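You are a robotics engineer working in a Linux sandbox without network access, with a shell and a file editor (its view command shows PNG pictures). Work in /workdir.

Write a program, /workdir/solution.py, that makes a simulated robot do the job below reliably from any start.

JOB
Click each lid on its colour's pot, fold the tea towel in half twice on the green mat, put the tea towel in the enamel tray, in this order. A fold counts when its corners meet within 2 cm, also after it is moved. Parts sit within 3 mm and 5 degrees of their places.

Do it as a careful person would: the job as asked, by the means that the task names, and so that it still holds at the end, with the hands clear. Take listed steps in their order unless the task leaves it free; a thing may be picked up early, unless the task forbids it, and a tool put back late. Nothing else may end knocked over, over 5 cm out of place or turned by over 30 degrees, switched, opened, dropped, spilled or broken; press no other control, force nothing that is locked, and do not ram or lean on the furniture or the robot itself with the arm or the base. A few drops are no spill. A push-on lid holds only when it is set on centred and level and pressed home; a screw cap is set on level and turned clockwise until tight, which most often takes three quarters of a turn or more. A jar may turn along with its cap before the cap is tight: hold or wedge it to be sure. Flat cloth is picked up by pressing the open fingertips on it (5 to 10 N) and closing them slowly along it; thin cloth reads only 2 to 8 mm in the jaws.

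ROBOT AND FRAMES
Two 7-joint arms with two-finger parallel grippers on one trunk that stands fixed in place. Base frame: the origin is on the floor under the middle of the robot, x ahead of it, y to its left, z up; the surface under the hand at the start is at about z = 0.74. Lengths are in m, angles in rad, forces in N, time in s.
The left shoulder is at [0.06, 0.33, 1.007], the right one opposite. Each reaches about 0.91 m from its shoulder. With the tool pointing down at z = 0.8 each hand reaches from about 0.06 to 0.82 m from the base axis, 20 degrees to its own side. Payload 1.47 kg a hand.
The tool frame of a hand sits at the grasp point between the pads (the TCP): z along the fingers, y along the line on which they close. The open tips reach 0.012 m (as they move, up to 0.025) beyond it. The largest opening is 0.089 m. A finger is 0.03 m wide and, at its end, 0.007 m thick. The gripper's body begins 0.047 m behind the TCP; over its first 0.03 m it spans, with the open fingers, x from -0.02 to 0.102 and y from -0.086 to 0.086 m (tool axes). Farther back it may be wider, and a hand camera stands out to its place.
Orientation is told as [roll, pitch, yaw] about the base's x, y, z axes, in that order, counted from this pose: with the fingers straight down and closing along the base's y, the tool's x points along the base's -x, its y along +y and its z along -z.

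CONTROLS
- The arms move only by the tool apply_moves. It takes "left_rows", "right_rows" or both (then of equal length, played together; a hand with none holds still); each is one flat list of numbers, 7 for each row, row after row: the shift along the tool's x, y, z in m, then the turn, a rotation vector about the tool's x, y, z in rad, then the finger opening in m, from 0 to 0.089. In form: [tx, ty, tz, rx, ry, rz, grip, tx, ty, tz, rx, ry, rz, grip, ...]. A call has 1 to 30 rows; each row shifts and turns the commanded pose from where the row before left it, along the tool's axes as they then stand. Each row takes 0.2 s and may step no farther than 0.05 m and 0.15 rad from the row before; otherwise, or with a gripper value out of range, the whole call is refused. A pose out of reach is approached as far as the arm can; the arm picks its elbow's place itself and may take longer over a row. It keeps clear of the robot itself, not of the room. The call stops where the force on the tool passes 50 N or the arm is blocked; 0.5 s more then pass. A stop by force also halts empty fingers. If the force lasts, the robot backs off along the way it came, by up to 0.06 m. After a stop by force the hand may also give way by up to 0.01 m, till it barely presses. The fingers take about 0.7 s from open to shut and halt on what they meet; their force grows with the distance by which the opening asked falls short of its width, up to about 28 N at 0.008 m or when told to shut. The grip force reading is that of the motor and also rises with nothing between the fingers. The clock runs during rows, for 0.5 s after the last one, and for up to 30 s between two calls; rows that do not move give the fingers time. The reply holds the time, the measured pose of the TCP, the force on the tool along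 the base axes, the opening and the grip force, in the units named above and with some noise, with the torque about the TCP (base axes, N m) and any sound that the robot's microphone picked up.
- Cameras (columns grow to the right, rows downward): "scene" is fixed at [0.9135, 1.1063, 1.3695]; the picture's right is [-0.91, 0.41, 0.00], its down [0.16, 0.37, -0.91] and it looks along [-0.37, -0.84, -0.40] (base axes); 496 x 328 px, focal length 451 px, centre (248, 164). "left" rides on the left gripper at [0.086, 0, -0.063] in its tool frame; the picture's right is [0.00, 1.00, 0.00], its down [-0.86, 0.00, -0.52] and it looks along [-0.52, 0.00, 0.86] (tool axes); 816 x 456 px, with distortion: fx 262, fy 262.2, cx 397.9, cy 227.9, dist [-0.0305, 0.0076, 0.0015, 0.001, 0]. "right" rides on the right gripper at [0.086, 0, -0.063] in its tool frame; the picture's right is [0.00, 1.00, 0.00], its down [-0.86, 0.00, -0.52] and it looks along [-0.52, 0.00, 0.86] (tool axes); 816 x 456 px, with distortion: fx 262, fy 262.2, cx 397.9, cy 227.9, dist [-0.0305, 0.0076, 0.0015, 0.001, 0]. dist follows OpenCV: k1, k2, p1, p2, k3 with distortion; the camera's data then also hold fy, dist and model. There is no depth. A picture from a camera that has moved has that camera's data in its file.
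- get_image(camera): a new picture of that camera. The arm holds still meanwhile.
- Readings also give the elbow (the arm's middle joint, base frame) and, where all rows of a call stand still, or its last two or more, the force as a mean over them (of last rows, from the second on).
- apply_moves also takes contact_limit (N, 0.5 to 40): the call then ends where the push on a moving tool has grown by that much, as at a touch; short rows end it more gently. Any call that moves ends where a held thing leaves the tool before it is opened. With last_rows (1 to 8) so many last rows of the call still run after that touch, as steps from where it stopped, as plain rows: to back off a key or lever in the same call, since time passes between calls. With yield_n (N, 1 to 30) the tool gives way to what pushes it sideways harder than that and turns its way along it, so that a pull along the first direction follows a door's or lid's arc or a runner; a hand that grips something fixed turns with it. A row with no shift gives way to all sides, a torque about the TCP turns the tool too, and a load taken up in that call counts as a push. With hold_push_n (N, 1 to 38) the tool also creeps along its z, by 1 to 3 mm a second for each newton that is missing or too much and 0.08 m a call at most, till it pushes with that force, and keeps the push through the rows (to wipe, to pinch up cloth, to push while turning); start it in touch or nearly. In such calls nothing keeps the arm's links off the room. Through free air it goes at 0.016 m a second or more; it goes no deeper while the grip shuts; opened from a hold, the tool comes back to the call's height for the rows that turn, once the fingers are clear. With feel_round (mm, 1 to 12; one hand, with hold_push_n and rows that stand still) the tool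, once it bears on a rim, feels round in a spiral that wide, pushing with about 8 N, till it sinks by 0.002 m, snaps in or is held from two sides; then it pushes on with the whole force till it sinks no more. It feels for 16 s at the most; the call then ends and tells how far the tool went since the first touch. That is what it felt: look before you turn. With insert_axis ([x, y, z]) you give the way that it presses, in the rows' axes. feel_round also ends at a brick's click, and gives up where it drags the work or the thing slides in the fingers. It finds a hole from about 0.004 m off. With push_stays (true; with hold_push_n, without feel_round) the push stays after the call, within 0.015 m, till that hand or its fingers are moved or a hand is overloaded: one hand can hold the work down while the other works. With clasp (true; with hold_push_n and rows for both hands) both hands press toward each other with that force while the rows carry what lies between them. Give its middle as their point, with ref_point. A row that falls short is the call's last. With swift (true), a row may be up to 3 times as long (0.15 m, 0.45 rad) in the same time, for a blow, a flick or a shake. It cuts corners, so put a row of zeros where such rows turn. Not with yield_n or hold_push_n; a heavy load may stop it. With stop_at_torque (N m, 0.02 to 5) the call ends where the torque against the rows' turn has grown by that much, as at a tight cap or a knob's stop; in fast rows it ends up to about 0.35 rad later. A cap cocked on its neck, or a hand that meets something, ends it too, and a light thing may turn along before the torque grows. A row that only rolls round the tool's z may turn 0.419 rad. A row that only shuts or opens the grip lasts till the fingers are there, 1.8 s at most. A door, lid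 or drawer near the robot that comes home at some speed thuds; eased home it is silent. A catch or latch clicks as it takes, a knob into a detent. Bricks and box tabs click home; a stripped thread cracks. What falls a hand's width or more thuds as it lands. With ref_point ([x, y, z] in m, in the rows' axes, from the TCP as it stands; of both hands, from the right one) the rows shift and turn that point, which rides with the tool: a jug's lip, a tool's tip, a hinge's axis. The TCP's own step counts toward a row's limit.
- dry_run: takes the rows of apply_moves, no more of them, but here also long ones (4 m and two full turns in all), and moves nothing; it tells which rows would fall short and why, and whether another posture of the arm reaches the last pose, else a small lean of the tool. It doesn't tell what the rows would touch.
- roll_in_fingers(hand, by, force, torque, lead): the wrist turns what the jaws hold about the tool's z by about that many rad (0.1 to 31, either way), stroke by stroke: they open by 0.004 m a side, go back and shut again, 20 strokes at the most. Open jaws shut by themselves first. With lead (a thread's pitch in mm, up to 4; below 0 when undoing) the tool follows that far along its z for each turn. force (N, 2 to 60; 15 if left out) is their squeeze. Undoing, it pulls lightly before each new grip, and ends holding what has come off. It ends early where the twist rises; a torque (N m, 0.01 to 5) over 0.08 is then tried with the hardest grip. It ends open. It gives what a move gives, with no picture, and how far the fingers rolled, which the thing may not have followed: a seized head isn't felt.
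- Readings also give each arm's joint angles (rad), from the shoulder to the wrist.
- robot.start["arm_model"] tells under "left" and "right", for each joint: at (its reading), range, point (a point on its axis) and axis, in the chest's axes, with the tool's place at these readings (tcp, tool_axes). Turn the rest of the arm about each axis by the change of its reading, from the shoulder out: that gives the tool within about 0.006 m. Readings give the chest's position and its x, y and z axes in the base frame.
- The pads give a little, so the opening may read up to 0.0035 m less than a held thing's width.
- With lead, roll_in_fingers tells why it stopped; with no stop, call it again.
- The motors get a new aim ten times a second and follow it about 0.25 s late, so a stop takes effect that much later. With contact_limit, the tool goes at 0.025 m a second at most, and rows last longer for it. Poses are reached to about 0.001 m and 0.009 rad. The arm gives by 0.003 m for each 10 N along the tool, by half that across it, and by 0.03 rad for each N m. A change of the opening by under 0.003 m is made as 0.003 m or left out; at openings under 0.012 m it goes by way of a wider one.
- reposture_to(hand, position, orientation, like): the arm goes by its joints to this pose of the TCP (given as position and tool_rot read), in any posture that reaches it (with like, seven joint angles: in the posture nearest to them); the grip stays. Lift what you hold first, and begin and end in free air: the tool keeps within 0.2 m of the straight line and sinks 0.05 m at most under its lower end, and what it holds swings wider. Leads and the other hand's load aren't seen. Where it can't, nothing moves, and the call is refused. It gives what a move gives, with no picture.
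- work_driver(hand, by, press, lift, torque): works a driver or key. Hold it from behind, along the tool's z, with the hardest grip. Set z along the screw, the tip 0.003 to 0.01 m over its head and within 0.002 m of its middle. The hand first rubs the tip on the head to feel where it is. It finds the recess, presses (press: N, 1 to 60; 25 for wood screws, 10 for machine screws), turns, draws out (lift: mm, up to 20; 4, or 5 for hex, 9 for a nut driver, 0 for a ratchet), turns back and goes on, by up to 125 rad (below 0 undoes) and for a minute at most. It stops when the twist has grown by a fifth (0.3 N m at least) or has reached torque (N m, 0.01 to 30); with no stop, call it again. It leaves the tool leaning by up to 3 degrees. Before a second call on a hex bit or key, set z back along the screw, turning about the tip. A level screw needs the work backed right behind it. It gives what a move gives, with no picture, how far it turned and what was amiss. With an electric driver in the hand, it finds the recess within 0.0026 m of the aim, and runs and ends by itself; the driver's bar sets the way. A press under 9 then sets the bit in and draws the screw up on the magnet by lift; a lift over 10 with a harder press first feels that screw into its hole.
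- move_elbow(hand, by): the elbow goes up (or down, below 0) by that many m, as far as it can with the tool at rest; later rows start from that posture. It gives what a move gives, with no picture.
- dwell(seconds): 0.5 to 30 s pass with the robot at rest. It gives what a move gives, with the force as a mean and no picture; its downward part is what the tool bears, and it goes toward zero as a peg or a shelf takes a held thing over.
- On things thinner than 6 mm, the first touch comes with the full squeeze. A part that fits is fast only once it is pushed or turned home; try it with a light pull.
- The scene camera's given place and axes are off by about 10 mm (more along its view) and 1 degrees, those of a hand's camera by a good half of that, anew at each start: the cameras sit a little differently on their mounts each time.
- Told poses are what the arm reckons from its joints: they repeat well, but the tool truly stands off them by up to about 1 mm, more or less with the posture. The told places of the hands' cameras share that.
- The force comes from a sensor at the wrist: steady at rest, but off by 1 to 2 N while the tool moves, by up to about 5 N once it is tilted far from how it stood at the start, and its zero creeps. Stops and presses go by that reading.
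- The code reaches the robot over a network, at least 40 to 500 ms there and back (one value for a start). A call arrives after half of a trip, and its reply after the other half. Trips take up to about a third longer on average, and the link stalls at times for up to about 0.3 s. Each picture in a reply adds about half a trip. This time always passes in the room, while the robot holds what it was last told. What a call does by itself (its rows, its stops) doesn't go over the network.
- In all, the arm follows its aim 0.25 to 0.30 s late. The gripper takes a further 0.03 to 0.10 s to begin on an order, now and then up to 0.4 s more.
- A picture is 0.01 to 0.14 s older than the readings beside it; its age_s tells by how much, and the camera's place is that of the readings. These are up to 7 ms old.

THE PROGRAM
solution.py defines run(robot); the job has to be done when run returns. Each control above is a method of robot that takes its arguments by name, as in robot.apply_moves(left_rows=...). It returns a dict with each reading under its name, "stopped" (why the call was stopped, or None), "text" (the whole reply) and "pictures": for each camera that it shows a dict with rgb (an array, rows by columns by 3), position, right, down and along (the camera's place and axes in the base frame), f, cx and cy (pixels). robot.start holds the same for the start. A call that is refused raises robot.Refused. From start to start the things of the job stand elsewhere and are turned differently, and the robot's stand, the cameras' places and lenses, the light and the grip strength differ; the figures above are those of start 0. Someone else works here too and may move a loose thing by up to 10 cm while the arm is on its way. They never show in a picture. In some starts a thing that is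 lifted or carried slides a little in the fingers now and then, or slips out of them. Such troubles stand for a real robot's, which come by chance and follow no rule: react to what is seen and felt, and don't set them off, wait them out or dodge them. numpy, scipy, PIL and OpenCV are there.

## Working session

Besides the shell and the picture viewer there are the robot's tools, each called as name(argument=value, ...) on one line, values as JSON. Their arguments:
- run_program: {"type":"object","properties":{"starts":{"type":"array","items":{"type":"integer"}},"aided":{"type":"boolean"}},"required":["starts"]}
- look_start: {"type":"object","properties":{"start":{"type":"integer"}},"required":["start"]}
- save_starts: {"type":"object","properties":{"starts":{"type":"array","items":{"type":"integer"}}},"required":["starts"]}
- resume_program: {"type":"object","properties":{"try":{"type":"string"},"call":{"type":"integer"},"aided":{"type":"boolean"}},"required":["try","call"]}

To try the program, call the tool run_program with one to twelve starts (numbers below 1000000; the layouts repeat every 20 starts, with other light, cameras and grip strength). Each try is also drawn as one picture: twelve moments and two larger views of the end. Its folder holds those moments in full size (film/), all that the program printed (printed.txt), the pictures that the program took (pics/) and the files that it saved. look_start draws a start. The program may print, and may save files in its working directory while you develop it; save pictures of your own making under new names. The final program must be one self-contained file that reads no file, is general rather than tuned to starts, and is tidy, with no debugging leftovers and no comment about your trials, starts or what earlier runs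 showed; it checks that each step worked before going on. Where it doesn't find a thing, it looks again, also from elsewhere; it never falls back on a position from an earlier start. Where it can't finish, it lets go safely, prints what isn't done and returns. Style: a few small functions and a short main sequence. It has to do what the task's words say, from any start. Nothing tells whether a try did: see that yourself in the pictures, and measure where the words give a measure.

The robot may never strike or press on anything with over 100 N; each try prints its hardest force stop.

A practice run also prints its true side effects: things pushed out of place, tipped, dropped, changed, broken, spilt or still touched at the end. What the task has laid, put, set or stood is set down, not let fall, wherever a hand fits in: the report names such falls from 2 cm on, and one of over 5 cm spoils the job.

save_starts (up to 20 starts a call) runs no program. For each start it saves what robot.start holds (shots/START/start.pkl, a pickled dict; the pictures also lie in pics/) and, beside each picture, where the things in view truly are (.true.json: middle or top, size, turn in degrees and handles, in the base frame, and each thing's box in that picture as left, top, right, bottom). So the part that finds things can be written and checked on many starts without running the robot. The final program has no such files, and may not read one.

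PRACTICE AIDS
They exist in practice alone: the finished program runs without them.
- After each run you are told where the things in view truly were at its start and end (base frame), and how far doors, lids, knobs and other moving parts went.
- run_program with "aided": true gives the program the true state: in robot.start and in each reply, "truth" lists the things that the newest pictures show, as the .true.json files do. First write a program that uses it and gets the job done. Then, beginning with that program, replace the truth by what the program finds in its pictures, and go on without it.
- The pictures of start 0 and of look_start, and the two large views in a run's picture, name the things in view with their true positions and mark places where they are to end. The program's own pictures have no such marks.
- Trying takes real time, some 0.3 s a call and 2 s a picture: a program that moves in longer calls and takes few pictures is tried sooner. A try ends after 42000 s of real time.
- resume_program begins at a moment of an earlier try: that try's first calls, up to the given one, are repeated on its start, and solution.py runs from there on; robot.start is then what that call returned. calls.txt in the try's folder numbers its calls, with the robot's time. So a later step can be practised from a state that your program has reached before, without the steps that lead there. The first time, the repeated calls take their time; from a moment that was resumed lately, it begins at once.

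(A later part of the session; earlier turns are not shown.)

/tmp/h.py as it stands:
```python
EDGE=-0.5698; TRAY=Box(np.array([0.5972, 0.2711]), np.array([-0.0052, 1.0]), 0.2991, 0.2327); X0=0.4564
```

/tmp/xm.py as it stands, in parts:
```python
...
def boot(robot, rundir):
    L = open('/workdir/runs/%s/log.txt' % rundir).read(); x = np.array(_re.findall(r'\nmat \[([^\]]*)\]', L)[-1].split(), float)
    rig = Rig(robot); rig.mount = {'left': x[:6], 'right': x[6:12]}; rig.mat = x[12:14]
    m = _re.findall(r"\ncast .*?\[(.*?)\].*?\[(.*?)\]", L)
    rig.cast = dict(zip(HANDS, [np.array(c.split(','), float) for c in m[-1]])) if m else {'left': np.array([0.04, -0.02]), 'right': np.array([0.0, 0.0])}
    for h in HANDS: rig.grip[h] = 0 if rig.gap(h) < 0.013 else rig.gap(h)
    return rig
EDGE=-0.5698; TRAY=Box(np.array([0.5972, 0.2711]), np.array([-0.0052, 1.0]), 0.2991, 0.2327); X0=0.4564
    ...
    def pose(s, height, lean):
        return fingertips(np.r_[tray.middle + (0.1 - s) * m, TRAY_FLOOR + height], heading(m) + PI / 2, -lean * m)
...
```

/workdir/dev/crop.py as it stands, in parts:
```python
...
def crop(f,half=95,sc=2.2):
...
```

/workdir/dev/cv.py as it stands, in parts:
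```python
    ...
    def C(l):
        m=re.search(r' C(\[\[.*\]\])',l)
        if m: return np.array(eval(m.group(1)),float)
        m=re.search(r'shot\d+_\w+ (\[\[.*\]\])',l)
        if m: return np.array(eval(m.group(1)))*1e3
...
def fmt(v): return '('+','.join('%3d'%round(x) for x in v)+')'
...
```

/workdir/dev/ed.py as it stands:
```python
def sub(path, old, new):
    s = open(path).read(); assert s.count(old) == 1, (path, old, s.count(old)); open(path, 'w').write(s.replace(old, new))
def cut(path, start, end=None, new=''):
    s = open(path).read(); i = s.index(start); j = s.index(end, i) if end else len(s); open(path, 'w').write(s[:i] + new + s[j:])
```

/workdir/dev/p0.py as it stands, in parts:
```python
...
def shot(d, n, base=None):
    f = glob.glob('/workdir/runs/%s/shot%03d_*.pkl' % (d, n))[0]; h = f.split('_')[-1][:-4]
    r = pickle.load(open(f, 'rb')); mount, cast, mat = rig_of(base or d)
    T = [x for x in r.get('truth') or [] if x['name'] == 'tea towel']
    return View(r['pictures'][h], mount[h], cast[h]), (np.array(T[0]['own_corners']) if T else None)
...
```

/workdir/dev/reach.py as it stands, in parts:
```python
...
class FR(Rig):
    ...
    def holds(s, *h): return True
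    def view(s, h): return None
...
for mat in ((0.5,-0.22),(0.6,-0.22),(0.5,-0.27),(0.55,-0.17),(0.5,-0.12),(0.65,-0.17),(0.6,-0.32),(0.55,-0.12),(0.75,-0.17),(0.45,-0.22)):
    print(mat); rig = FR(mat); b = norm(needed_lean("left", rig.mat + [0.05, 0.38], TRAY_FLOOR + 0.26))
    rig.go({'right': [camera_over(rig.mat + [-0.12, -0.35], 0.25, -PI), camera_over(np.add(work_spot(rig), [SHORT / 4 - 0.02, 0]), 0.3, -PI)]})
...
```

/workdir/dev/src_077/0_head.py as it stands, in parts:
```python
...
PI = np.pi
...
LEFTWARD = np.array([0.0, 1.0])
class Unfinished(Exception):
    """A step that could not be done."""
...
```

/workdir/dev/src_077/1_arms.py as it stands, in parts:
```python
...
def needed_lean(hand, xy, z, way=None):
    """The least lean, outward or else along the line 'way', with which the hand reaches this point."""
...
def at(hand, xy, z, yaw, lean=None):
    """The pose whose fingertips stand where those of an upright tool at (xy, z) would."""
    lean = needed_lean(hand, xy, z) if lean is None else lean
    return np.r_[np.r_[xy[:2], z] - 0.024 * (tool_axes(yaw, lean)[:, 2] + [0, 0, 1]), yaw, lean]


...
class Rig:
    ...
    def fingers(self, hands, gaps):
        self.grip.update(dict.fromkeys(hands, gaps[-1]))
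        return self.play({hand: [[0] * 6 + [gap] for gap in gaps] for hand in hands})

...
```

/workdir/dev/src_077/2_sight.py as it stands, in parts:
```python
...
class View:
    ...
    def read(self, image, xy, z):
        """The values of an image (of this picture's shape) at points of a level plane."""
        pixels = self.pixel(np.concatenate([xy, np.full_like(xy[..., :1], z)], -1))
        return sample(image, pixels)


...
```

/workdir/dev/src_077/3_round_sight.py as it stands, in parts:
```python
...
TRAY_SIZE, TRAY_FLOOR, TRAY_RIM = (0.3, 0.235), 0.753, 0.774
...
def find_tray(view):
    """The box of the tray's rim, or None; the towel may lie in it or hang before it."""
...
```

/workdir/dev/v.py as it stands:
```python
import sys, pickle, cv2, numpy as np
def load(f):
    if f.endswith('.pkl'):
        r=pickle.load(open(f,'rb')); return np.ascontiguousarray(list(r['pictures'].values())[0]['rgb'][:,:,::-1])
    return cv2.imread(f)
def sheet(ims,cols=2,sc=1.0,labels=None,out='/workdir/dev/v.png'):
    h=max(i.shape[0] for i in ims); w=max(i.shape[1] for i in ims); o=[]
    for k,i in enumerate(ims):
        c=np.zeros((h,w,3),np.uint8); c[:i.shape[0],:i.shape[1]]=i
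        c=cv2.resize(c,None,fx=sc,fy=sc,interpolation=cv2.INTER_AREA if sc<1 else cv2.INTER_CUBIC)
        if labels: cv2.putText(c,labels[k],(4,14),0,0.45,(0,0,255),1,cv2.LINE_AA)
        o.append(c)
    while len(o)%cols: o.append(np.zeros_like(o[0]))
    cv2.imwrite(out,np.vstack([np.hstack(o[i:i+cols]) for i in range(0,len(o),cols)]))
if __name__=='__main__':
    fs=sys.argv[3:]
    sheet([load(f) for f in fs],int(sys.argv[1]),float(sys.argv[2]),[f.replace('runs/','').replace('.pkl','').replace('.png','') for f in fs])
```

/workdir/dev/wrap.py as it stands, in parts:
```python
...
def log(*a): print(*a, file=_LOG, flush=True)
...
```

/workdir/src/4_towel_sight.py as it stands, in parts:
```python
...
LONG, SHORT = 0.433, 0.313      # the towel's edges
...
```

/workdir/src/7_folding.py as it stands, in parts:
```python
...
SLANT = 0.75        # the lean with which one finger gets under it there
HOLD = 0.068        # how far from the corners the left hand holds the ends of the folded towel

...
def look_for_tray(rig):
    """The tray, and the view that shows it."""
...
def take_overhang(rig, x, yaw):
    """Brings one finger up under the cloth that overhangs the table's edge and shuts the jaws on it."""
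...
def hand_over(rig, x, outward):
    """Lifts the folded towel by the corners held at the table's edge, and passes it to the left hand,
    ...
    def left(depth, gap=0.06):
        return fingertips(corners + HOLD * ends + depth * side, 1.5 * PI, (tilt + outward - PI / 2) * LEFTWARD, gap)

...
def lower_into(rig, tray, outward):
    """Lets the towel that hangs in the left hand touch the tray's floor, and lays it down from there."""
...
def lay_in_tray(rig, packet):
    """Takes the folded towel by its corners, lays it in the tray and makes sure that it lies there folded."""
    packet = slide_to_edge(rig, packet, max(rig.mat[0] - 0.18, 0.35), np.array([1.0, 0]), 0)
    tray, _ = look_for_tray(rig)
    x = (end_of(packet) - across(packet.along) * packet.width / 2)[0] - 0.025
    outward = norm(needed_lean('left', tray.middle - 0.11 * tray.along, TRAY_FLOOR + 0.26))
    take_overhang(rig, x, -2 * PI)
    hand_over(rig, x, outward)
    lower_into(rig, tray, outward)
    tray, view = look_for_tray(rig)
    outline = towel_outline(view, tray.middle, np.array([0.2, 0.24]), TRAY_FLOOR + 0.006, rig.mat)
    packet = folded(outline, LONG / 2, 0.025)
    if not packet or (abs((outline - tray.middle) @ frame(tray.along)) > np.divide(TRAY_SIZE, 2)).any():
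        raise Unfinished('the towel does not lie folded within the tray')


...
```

View /workdir/dev/v.png

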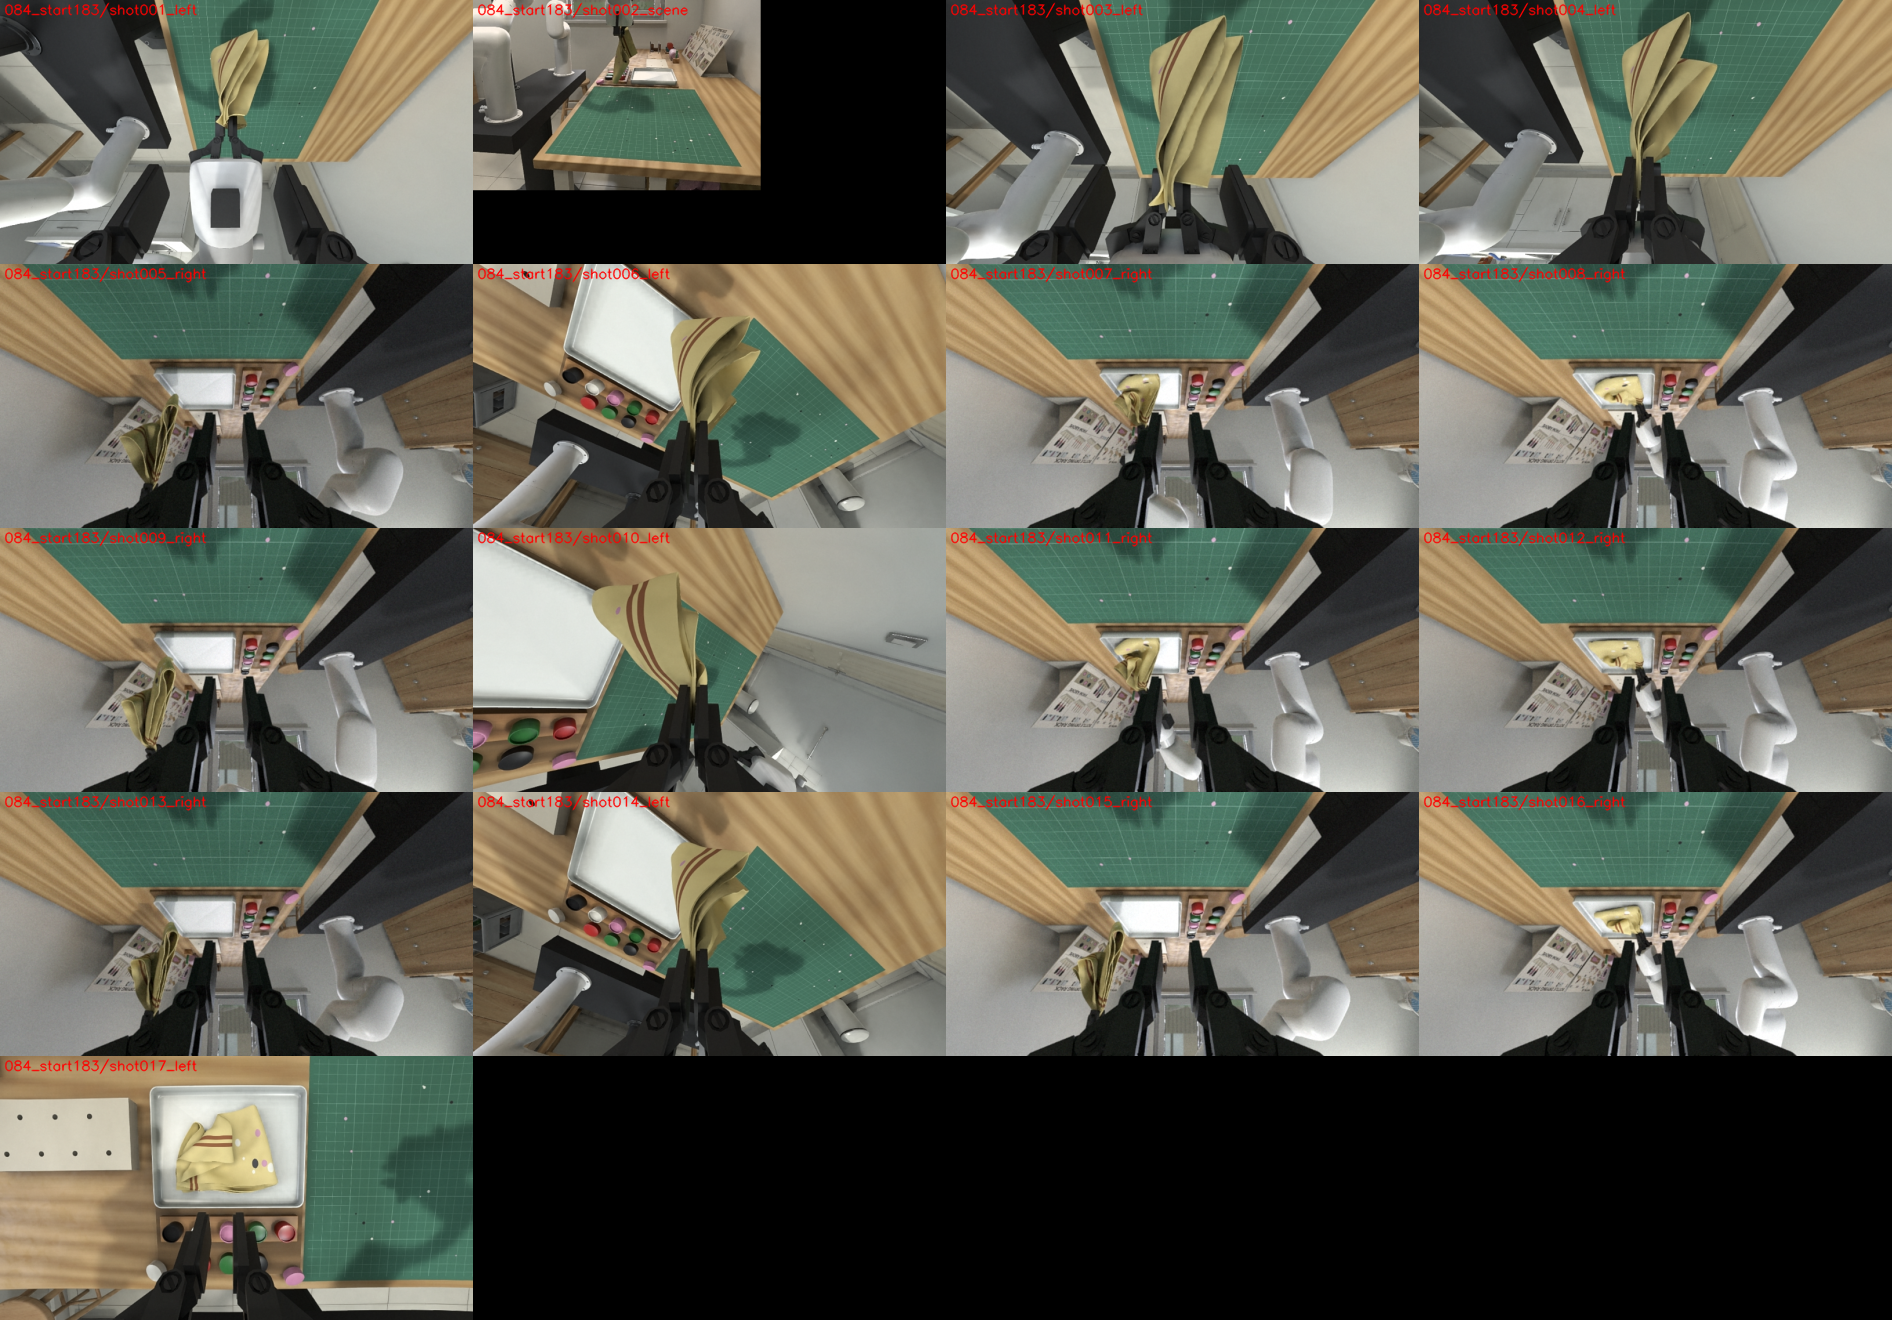

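```bash
cd /workdir; cat > /tmp/t.py <<'EOF'
import sys,glob,re; sys.path.insert(0,'dev')
from crop import *
from v import load
ims=[];lab=[]
for d in sorted(glob.glob('runs/076*')+glob.glob('runs/077*')):
    L=open(d+'/log.txt').read()
    for m in re.finditer(r'> lower_into',L):
        s=re.findall(r'shot(\d+)_left',L[m.end():])[:2]
        if len(s)<2: continue
        a=load(d+'/shot%s_left.pkl'%s[0])[:400,200:600]; b=cv2.resize(crop(d+'/shot%s_left.pkl'%s[1],130,1),(400,400))
        ims.append(np.hstack([a,b])); lab.append(d[5:])
sheet(ims,4,0.58,lab)
EOF
python3 /tmp/t.py; grep -n "HOLD =" dev/src_076/7*; sed -n '/^def hand_over/,/^def fold_and/p' dev/src_076/7_folding.py
```

```text
5:HOLD = 0.052        # how far from the corners the left hand holds the ends of the folded towel
def hand_over(rig, x):
    """Lifts the folded towel by the corners held at the table's edge, and passes it to the left hand."""
    corners = np.array([max(0.45, rig.mat[0] - 0.15), min(-0.02, rig.mat[1] + 0.2), TABLE + 0.31])
    tilt = 0.85
    ends, side = np.array([0, np.sin(tilt), -np.cos(tilt)]), np.array([0, -np.cos(tilt), -np.sin(tilt)])

    def right(depth):
        return fingertips(corners + 0.025 * side + depth * ends, -1.5 * PI, tilt * LEFTWARD)

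    def left(depth, gap=0.06):
        return fingertips(corners + HOLD * ends + depth * side, 1.5 * PI, (tilt - PI / 2) * LEFTWARD, gap)

    lift = [fingertips(np.array([x + dx, rig.edge + y, TABLE + z]), -turn * PI, SLANT * LEFTWARD)
            for dx, y, z, turn in ((0, 0.01, 0.05, 1), (0.04, 0.07, 0.2, 1.2), (0.06, 0.14, 0.28, 1.5))]
    if rig.go({'right': [*lift, right(0.024)]}, step=0.042) and rig.holds('right'):
        rig.go({'left': [left(-0.1)]}, grip=0.06, swift=True)
        for depth in (0.024, 0.04):
            rig.go({'left': [left(-0.025), left(depth)]}, grip=0.06, step=0.025)
            if shut_along(rig, 'left', lambda gap: left(depth, gap), 0.06):
                rig.fingers(['right'], [0.02])
                rig.go({'right': [right(-0.036)]}, step=0.02)
                rig.go({'right': [parked('right')]}, swift=True)
                return
    raise Unfinished('the towel could not be passed to the left hand')


def lower_into(rig, tray):
    """Lets the towel that hangs in the left hand touch the tray's floor, and lays it down from there."""
    outward = needed_lean('left', tray.middle + 0.11 * tray.along, TRAY_FLOOR + 0.28)

    def pose(along, height, lean):
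        xy = tray.middle + frame(tray.along) @ [along, SHORT / 4 - HOLD] - 0.06 * outward
        return fingertips(np.r_[xy, TRAY_FLOOR + height], heading(tray.along) + PI / 2, outward - lean * tray.along)

    rig.go({'left': [pose(-0.11, 0.26, 0)]})
    tray = find_tray(rig.view('left')) or tray
    down = (-0.11, 0.26, 0), (-0.11, 0.205, 0.1), (-0.06, 0.155, 0.3), (0.055, 0.05, 0.6)
    if not (rig.holds('left') and rig.go({'left': [pose(*stop) for stop in down]}, step=0.028)):
        raise Unfinished('the towel left the fingers on its way to the tray')
    rig.go({'left': [pose(0.08, 0.017, 0.6)]}, step=0.005, contact_limit=6)
    rig.fingers(['left'], [0.016])
    rig.go({'left': [pose(0.108, 0.026, 0.55), pose(0.12, 0.06, 0.3)]}, step=0.012)


def lay_in_tray(rig, packet):
    """Takes the folded towel by its corners, lays it in the tray and makes sure that it lies there folded."""
    packet = slide_to_edge(rig, packet, max(rig.mat[0] - 0.09, 0.47), np.array([-1.0, 0]), 0)
    tray, _ = look_for_tray(rig)
    x = (end_of(packet) + across(packet.along) * packet.width / 2)[0] + 0.025
    take_overhang(rig, x)
    hand_over(rig, x)
    lower_into(rig, tray)
    tray, view = look_for_tray(rig)
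    outline = towel_outline(view, tray.middle, np.array([0.2, 0.24]), TRAY_FLOOR + 0.006, rig.mat)
    packet = folded(outline, LONG / 2, 0.025)
    if not packet or (abs((outline - tray.middle) @ frame(tray.along)) > np.divide(TRAY_SIZE, 2)).any():
        raise Unfinished('the towel does not lie folded within the tray')


def fold_and_stow(rig):
```

View /workdir/dev/v.png

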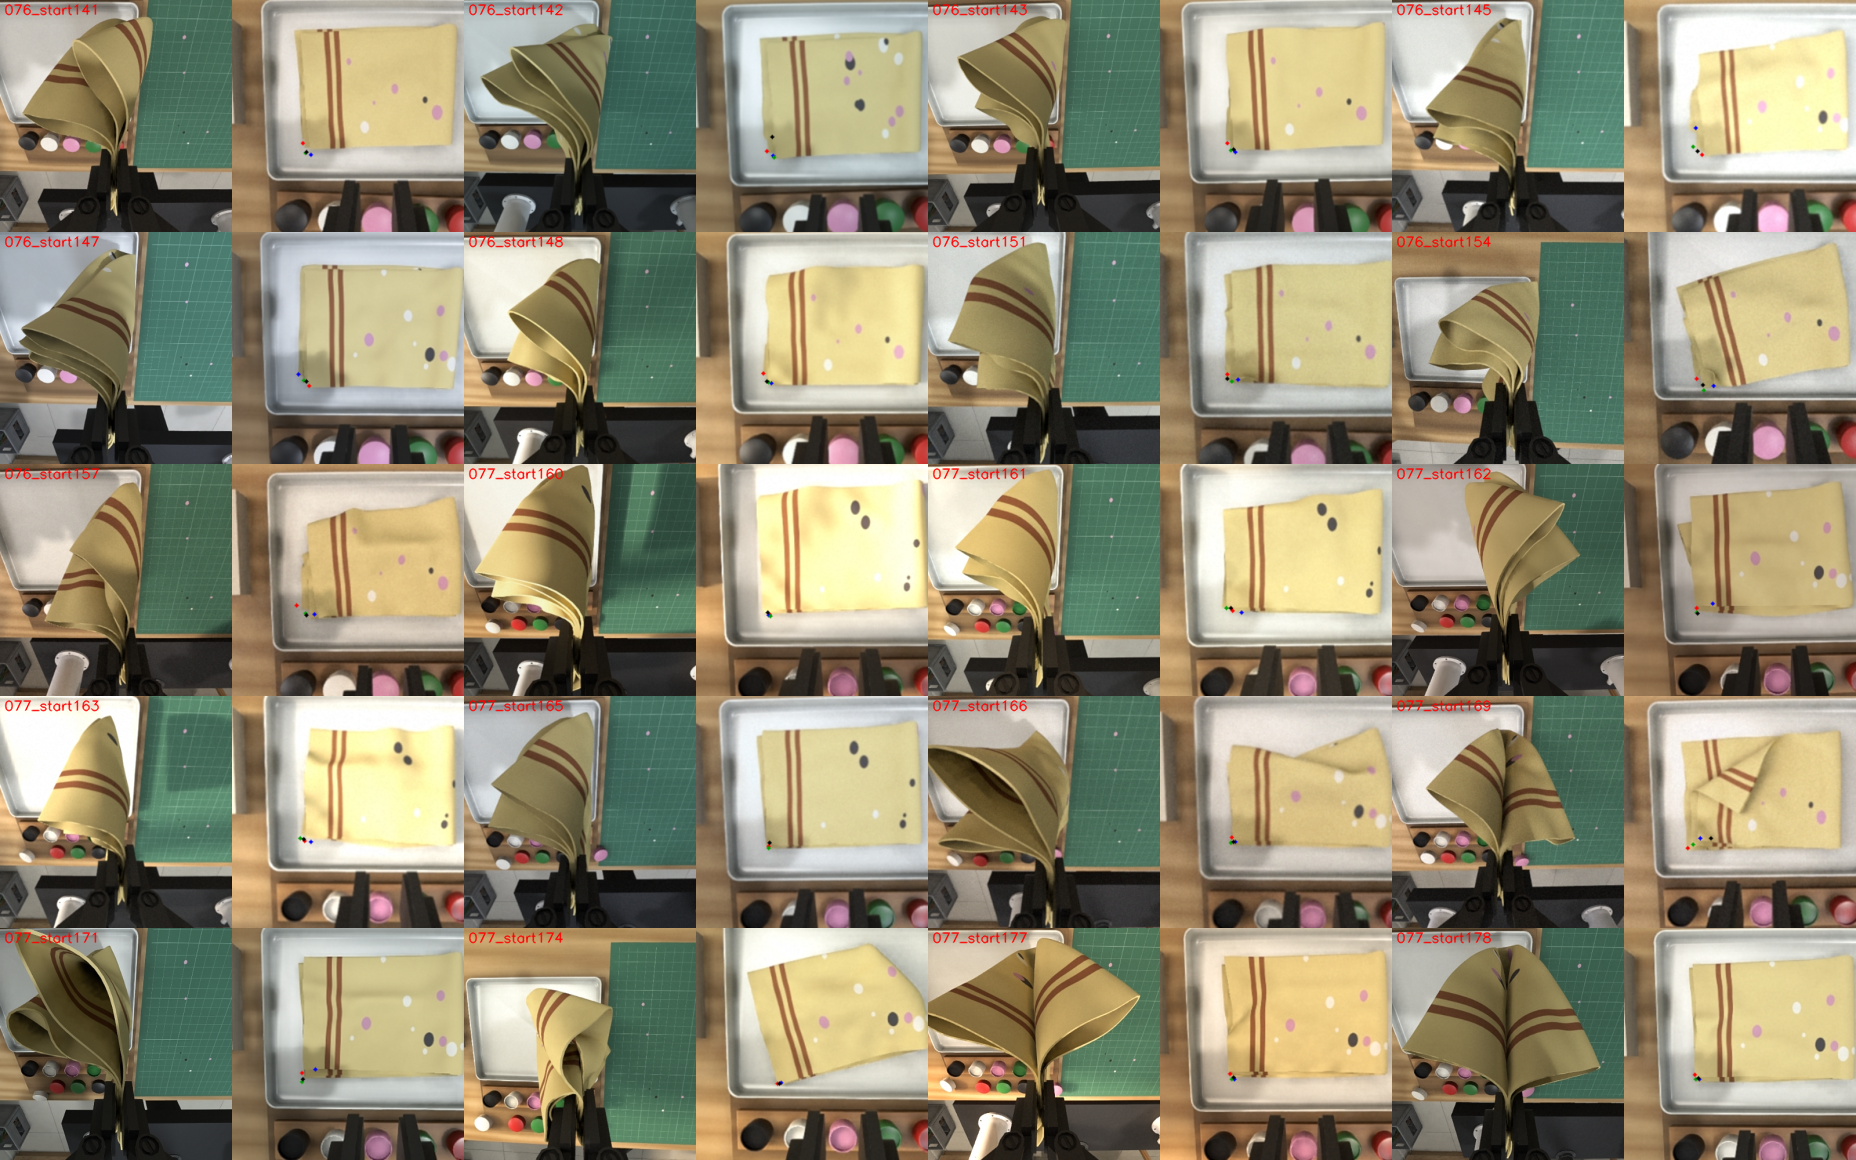

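```bash
cd /workdir; python3 - <<'EOF'
import sys; sys.path.insert(0,'dev')
from ed import *
p='src/7_folding.py'
sub(p,"HOLD = 0.068 ","HOLD = 0.062 ")
sub(p,"1.5 * PI, (tilt + outward - PI / 2) * LEFTWARD, gap)","PI / 2, (tilt - outward - PI / 2) * LEFTWARD, gap)")
sub(p,"[along, SHORT / 4 - HOLD]","[along, HOLD - SHORT / 4]")
cut(p,"    rig.go({'left': [pose(-0.11, 0.26, 0)]})","def lay_in_tray",'''    down = (-0.125, 0.26, 0.2), (-0.125, 0.21, 0.2), (-0.075, 0.155, 0.35), (0.035, 0.05, 0.6), (0.055, 0.025, 0.6)
    if not (rig.go({'left': [pose(*down[0])]}) and rig.go({'left': [pose(*stop) for stop in down[1:]]}, step=0.028)
            and rig.holds('left')):
        raise Unfinished('the towel left the fingers on its way to the tray')
    rig.go({'left': [pose(0.08, 0.017, 0.6)]}, step=0.005, contact_limit=6)
    rig.fingers(['left'], [0.016])
    rig.go({'left': [pose(0.108, 0.026, 0.55), pose(0.12, 0.06, 0.3)]}, step=0.012)


''')
sub(p,"needed_lean('left', tray.middle - 0.11 * tray.along, TRAY_FLOOR + 0.26)","needed_lean('left', tray.middle + [0.016, -0.125], TRAY_FLOOR + 0.26)")
EOF
sed -i 's/rig.mat + \[0.05, 0.38\]/rig.mat + [0.066, 0.365]/' dev/reach.py; python3 dev/reach.py
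cat > dev/xc.py <<'EOF'
def run(robot):
    rig = boot(robot, BASE); rig.edge = EDGE
    tray = TRAY; x = X0
    outward = norm(needed_lean('left', tray.middle + [0.016, -0.125], TRAY_FLOOR + 0.26))
    take_overhang(rig, x, -2 * PI)
    hand_over(rig, x, outward)
    rig.go({'right': [at('right', rig.mat + [0.05, 0.12], 1.0, -PI / 2, 1.2 * LEFTWARD)]}, swift=True)
    go = rig.go
    def go2(ways, **kw):
        r = go(ways, **kw); rig.view('right'); return r
    rig.go = go2
    lower_into(rig, tray, outward)
    rig.go = go
    look_for_tray(rig)
EOF
sed -i "s/-PI \/ 2, 1.2 \* LEFTWARD/-1.5 * PI, 0.3 * LEFTWARD/" dev/xc.py
echo "BASE='083_start183'" >> /tmp/h.py; cat dev/boot.py /tmp/h.py dev/xc.py > /tmp/xm.py; dev/mk.sh /tmp/xm.py "take_overhang hand_over lower_into"
```

```text
(0.5, -0.22)
(0.6, -0.22)
(0.5, -0.27)
(0.55, -0.17)
(0.5, -0.12)
(0.65, -0.17)
    lower_into left 0 [ 0.71  0.2   1.04  3.15  0.06 -0.2 ] r 0.628 e 0.000 q7 0.13 [ 0.2  0.7 -0.1  0.9  0.3  1.5  0.1]
(0.6, -0.32)
    take_overhang right 0 [ 0.51 -0.7   0.85 -6.28  0.    0.75] r 0.644 e 0.000 q7 2.27 [-0.9  1.2 -0.   0.6  0.5  1.9  2.3]
    take_overhang right 0 [ 0.51 -0.69  0.75 -6.28  0.    0.75] r 0.635 e 0.000 q7 2.28 [-0.9  1.2 -0.   0.8  0.5  1.7  2.2]
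(0.55, -0.12)
(0.75, -0.17)
    turn_over_end right 1 [ 0.62 -0.06  0.82 -3.14 -0.   -0.7 ] r 0.631 e 0.000 q7 0.66 [ 0.7  1.1  0.   0.9 -0.5  1.7  0.7]
    take_overhang right 0 [ 0.66 -0.55  0.85 -6.28  0.    0.75] r 0.650 e 0.001 q7 2.57 [-0.6  1.3  0.3  0.4  0.4  1.8  2.6]
    take_overhang right 0 [ 0.66 -0.54  0.75 -6.28  0.    0.75] r 0.645 e 0.000 q7 2.58 [-0.6  1.4  0.1  0.6  0.6  1.6  2.5]
    take_overhang right 1 [ 0.66 -0.51  0.75 -6.28  0.    0.75] r 0.627 e 0.000 q7 2.62 [-0.5  1.2  0.   0.9  0.6  1.5  2.4]
    hand_over right 0 [ 0.66 -0.53  0.81 -6.28  0.    0.75] r 0.634 e 0.000 q7 2.60 [-0.5  1.2  0.   0.8  0.6  1.6  2.5]
(0.45, -0.22)
```

```bash
cd /workdir; python3 - <<'EOF'
import sys; sys.path.insert(0,'dev')
from ed import *
p='src/7_folding.py'
cut(p,"    down = (-0.125, 0.26, 0.2)","        raise Unfinished('the towel left the fingers on its way",'''    rig.go({'left': [pose(-0.125, 0.26, 0.2)]})
    tray = find_tray(rig.view('left')) or tray
    down = (-0.125, 0.26, 0.2), (-0.125, 0.21, 0.2), (-0.075, 0.155, 0.35), (0.035, 0.05, 0.6), (0.055, 0.03, 0.6)
    if not (rig.holds('left') and rig.go({'left': [pose(*stop) for stop in down]}, step=0.028)):
''')
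EOF
cat dev/boot.py /tmp/h.py dev/xc.py > /tmp/xm.py; dev/mk.sh /tmp/xm.py "take_overhang hand_over lower_into find_tray"
```

```text
(no output)
```

resume_program(try="083_start183", call=137, aided=true)

```text
start 183: the program ran to its end; ended at 349 s after 24 calls; force stops 0; side effects: none; picture: runs/085_start183/film.png
truly, at the start (base frame, m): pot lid middle [0.357, 0.209, 0.757], turned -90.0 degrees; pot lid middle [0.337, 0.433, 0.754], turned 119.0 degrees; pot lid middle [0.324, 0.128, 0.755], turned -28.0 degrees; pot lid middle [0.357, 0.27, 0.757], turned -90.0 degrees; pot lid middle [0.357, 0.332, 0.757], turned -90.0 degrees; tea towel middle [0.414, -0.411, 0.76], its own corners [[0.416, -0.376, 0.741], [0.51, -0.512, 0.744], [0.457, -0.446, 0.791], [0.299, -0.308, 0.741]], 28% lying open; green mat top [0.55, -0.22, 0.74], turned 90.0 degrees; enamel tray top [0.6, 0.27, 0.753], turned -90.0 degrees; finger paint set middle [0.435, 0.27, 0.769], turned -90.0 degrees; finger paint board middle [0.525, 0.27, 0.744], turned -90.0 degrees; enamel tray middle [0.6, 0.27, 0.761], turned -90.0 degrees; drying rack middle [0.63, 0.615, 0.754], turned -90.0 degrees
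truly, at the end (base frame, m): pot lid middle [0.357, 0.209, 0.757], turned -90.0 degrees; pot lid middle [0.337, 0.433, 0.754], turned 119.0 degrees; pot lid middle [0.324, 0.128, 0.755], turned -28.0 degrees; pot lid middle [0.357, 0.27, 0.757], turned -90.0 degrees; pot lid middle [0.357, 0.332, 0.757], turned -90.0 degrees; tea towel middle [0.595, 0.269, 0.759], its own corners [[0.655, 0.384, 0.755], [0.677, 0.36, 0.761], [0.671, 0.37, 0.758], [0.666, 0.38, 0.759]], 26% lying open; green mat top [0.55, -0.22, 0.74], turned 90.0 degrees; enamel tray top [0.6, 0.27, 0.753], turned -90.0 degrees; finger paint set middle [0.435, 0.27, 0.769], turned -90.0 degrees; finger paint board middle [0.525, 0.27, 0.744], turned -90.0 degrees; enamel tray middle [0.6, 0.27, 0.761], turned -90.0 degrees; drying rack middle [0.63, 0.615, 0.754], turned -90.0 degrees
```

```bash
cd /workdir; cat > dev/cx.py <<'EOF'
"""per call corner vectors for a resumed run: cx.py ORDER rundir"""
import sys,re,numpy as np
from cv import fmt
order=eval(sys.argv[1])
for d in sys.argv[2:]:
  print('==',d)
  for l in open(d+'/log.txt'):
    if l[:2] in('> ','< ','! ','T '): print(l[:110].rstrip())
    m=re.search(r' C(\[\[.*\]\])',l)
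    if m:
        c=np.array(eval(m.group(1)),float)[order]; g=re.findall(r'([lr]) (\[\S+ \S+ \S+\]) \[[^\]]*\] F\[[^\]]*\] gap (\S+)',l)
        print('  ',*l.split()[:2],fmt(c[0]-[0,0,740]),*[fmt(v-c[0]) for v in c[1:]],'max %d'%max(np.linalg.norm(a-b) for a in c for b in c),*[' '.join(x) for x in g])
EOF
python3 dev/cx.py "[0,3,2,1]" runs/085_start183;  python3 dev/v.py 3 0.75 runs/085_start183/shot*.pkl
```

```text
== runs/085_start183
> take_overhang 0.4564, -6.2832
   #1 t=299.1 (478,-586, -5) (  1, -6, -1) ( -2, -6,  2) ( -3, -3, 10) max 12 r [0.4563, -0.603, 0.8459] 0.0745
   #2 t=301.0 (478,-586, -5) (  1, -6, -1) ( -2, -6,  2) ( -3, -3, 10) max 12 r [0.4561, -0.5598, 0.7489] 0.0745
   #3 t=302.4 (477,-584, 15) (  0, -6,  5) ( -3, -6,  9) ( -4,  1, 12) max 12 r [0.4561, -0.5582, 0.7806] 0.0745
   #4 t=305.6 (476,-584, 21) (  1, -5,  7) ( -3, -6,  9) ( -5, -7, 12) max 14 r [0.4574, -0.5877, 0.7678] 0.0044
< take_overhang None
> hand_over 0.4564, 0.0000
   #5 t=311.8 (454,-16,296) (  0,-10,  3) ( -1,-13,  3) ( -2,-17,  2) max 17 r [0.4527, -0.0359, 1.0257] 0.0044
   #6 t=313.8 (454,-16,296) (  0,-10,  3) ( -1,-13,  3) ( -2,-17,  2) max 17 l [0.4507, 0.1057, 1.0999] 0.0598
   #7 t=315.8 (454,-16,296) (  0,-10,  3) ( -1,-13,  3) ( -2,-17,  2) max 17 l [0.4499, 0.0235, 1.0052] 0.0598
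   #8 t=325.5 (453,-16,296) ( -1, -9,  3) ( -1,-12,  3) ( -2,-16,  2) max 16 l [0.4508, 0.0268, 1.0092] 0.0048
   #9 t=326.7 (457,-19,291) (  1, -7,  6) (  1,-11,  4) ( -5,-19,  0) max 19 r [0.4532, -0.0361, 1.0258] 0.0204
   #10 t=328.3 (474,-10,287) (  4, -1, -4) (  2, -1,  2) ( -6,-19,  3) max 21 r [0.4501, -0.0822, 1.0707] 0.0204
   #11 t=330.0 (474, -9,287) (  5, -1, -4) (  2, -1,  2) ( -6,-19,  3) max 22 r [0.3492, -0.4696, 1.0502] 0.0204
< hand_over None
   #12 t=332.0 (475, -9,287) (  4, -1, -4) (  2, -1,  2) ( -6,-19,  2) max 21 r [0.5975, -0.1015, 0.9931] 0.0204
> lower_into ([0.5972, 0.2711], [-0.0052, 1.0], 0.2991, 0.2327), 0.0000
   #13 t=335.4 (660,162,286) ( 10, -4, -3) ( 12, -4, -4) ( 19,-16, -8) max 26 l [0.6147, 0.1502, 1.0366] 0.0048
> find_tray
< find_tray None
   #16 t=339.9 (655,349, 46) ( 13, -8, -1) ( 14, -9, -3) ( 21,-17, -6) max 27 l [0.6121, 0.3384, 0.8018] 0.0048
   #18 t=342.3 (656,376, 34) ( 11, -4,  0) ( 14, -9, -2) ( 20,-18, -4) max 27 l [0.6125, 0.3655, 0.7903] 0.0048
   #20 t=343.8 (656,379, 31) ( 11, -3, -1) ( 14,-10, -6) ( 21,-20, -5) max 29 l [0.6124, 0.3652, 0.7902] 0.0156
   #21 t=346.0 (655,384, 15) ( 11, -4,  4) ( 16,-14,  3) ( 22,-24,  6) max 33 l [0.6135, 0.3979, 0.835] 0.0156
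< lower_into None
   #23 t=348.7 (655,384, 15) ( 11, -4,  4) ( 16,-14,  3) ( 22,-24,  6) max 33 l [0.4985, 0.2726, 0.9858] 0.0156
> find_tray
< find_tray ([0.5973, 0.2712], [-0.0024, 1.0], 0.3003, 0.2338)
```

View /workdir/dev/v.png

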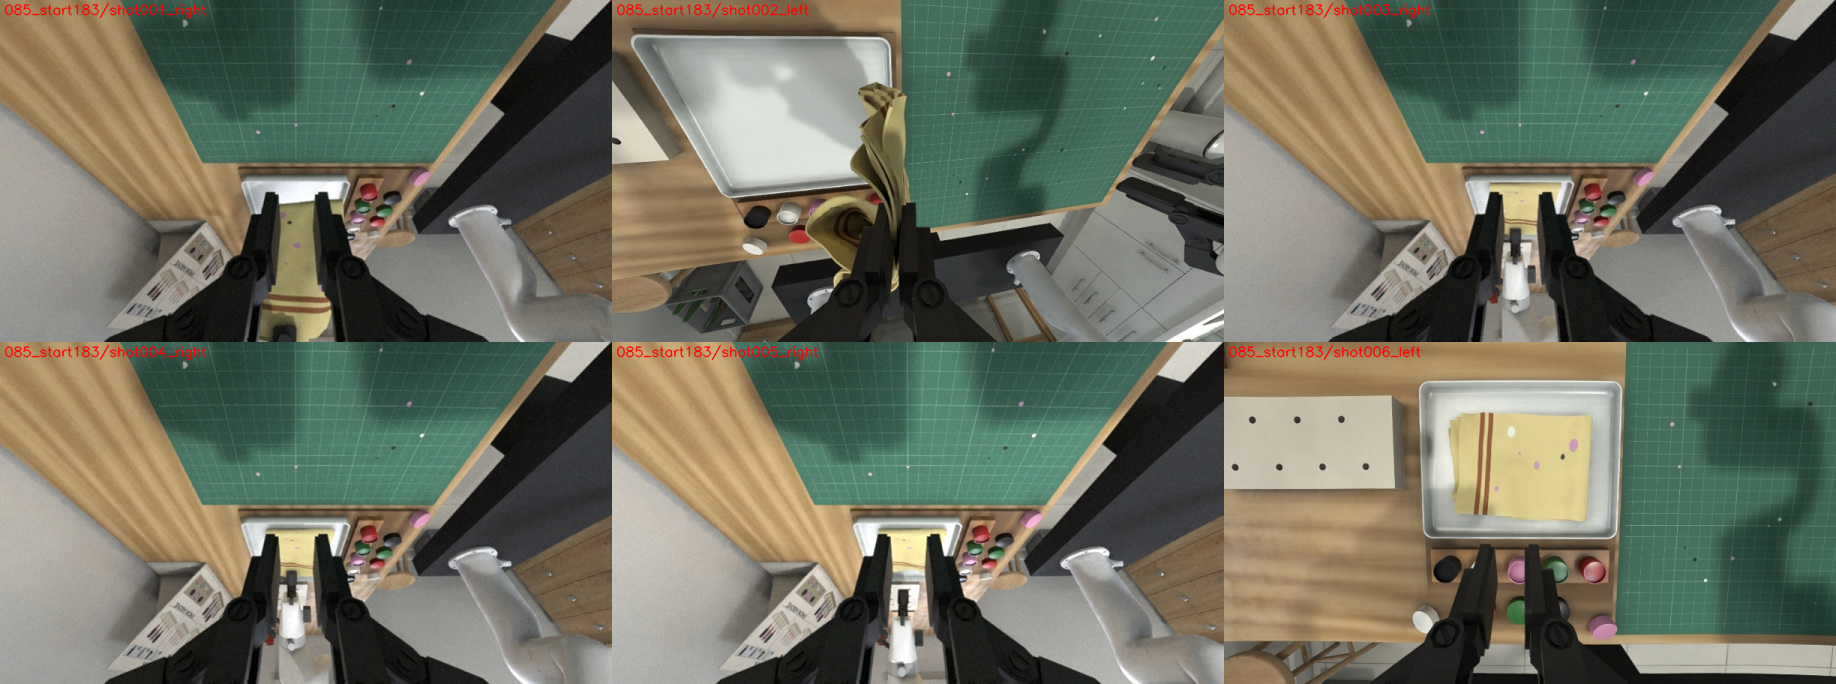

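```bash
cd /workdir; ls; ls src dev; wc -l src/*; ls runs | tail -20
```

```text
dev
pics
runs
shots
solution.py
src
start0
dev:
boot.py
build.sh
cal0.py
crop.py
cv.py
cw.py
cx.py
diag.py
dsum.py
e1.py
e10.py
e2.py
e3.py
e4.py
e5.py
e6.py
e7.py
e8.py
e9.py
e_base.py
ed.py
fake.py
flat.py
full.sh
k1.py
kin.py
l0.py
l1.py
l2.py
l3.py
l4.py
l5.py
l6.py
l7.py
last.sh
lg.sh
lib0.py
lib1.py
lib2.py
lidsum.py
m_a.py
m_left.png
m_lids.py
m_right.png
m_scene.png
m_towel.py
mk.sh
mont.py
n_base.py
nl.sh
nolid.py
p0.py
reach.py
rounds.py
sh.sh
sl.py
src_017
src_058
src_066
src_073
src_074pre
src_076
src_077
sum.sh
swap.py
t_cal.py
t_col.py
t_lid.py
t_pack.py
t_pair.py
t_tow.py
t_tow2.py
t_z.py
t_zoom.py
tr.py
v.png
v.py
v1.png
v2.png
va.py
var1.py
vis.py
vis2.py
vis3.py
wrap.py
x1.py
x3.py
x3_base.py
x4.py
x5.py
x_base.py
xc.py
xmk.sh
y1.py
y_var.py

src:
0_head.py
1_arms.py
2_sight.py
3_round_sight.py
4_towel_sight.py
5_lids.py
6_towel.py
7_folding.py
8_main.py
   47 src/0_head.py
  132 src/1_arms.py
  166 src/2_sight.py
  115 src/3_round_sight.py
  172 src/4_towel_sight.py
  171 src/5_lids.py
  222 src/6_towel.py
  203 src/7_folding.py
   14 src/8_main.py
 1242 total
077_start178
078_start178
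079_start178
080_start178
081_start178
082_start178
083_start180
083_start181
083_start182
083_start183
083_start185
083_start186
083_start187
083_start189
083_start191
083_start194
083_start197
083_start198
084_start183
085_start183
```

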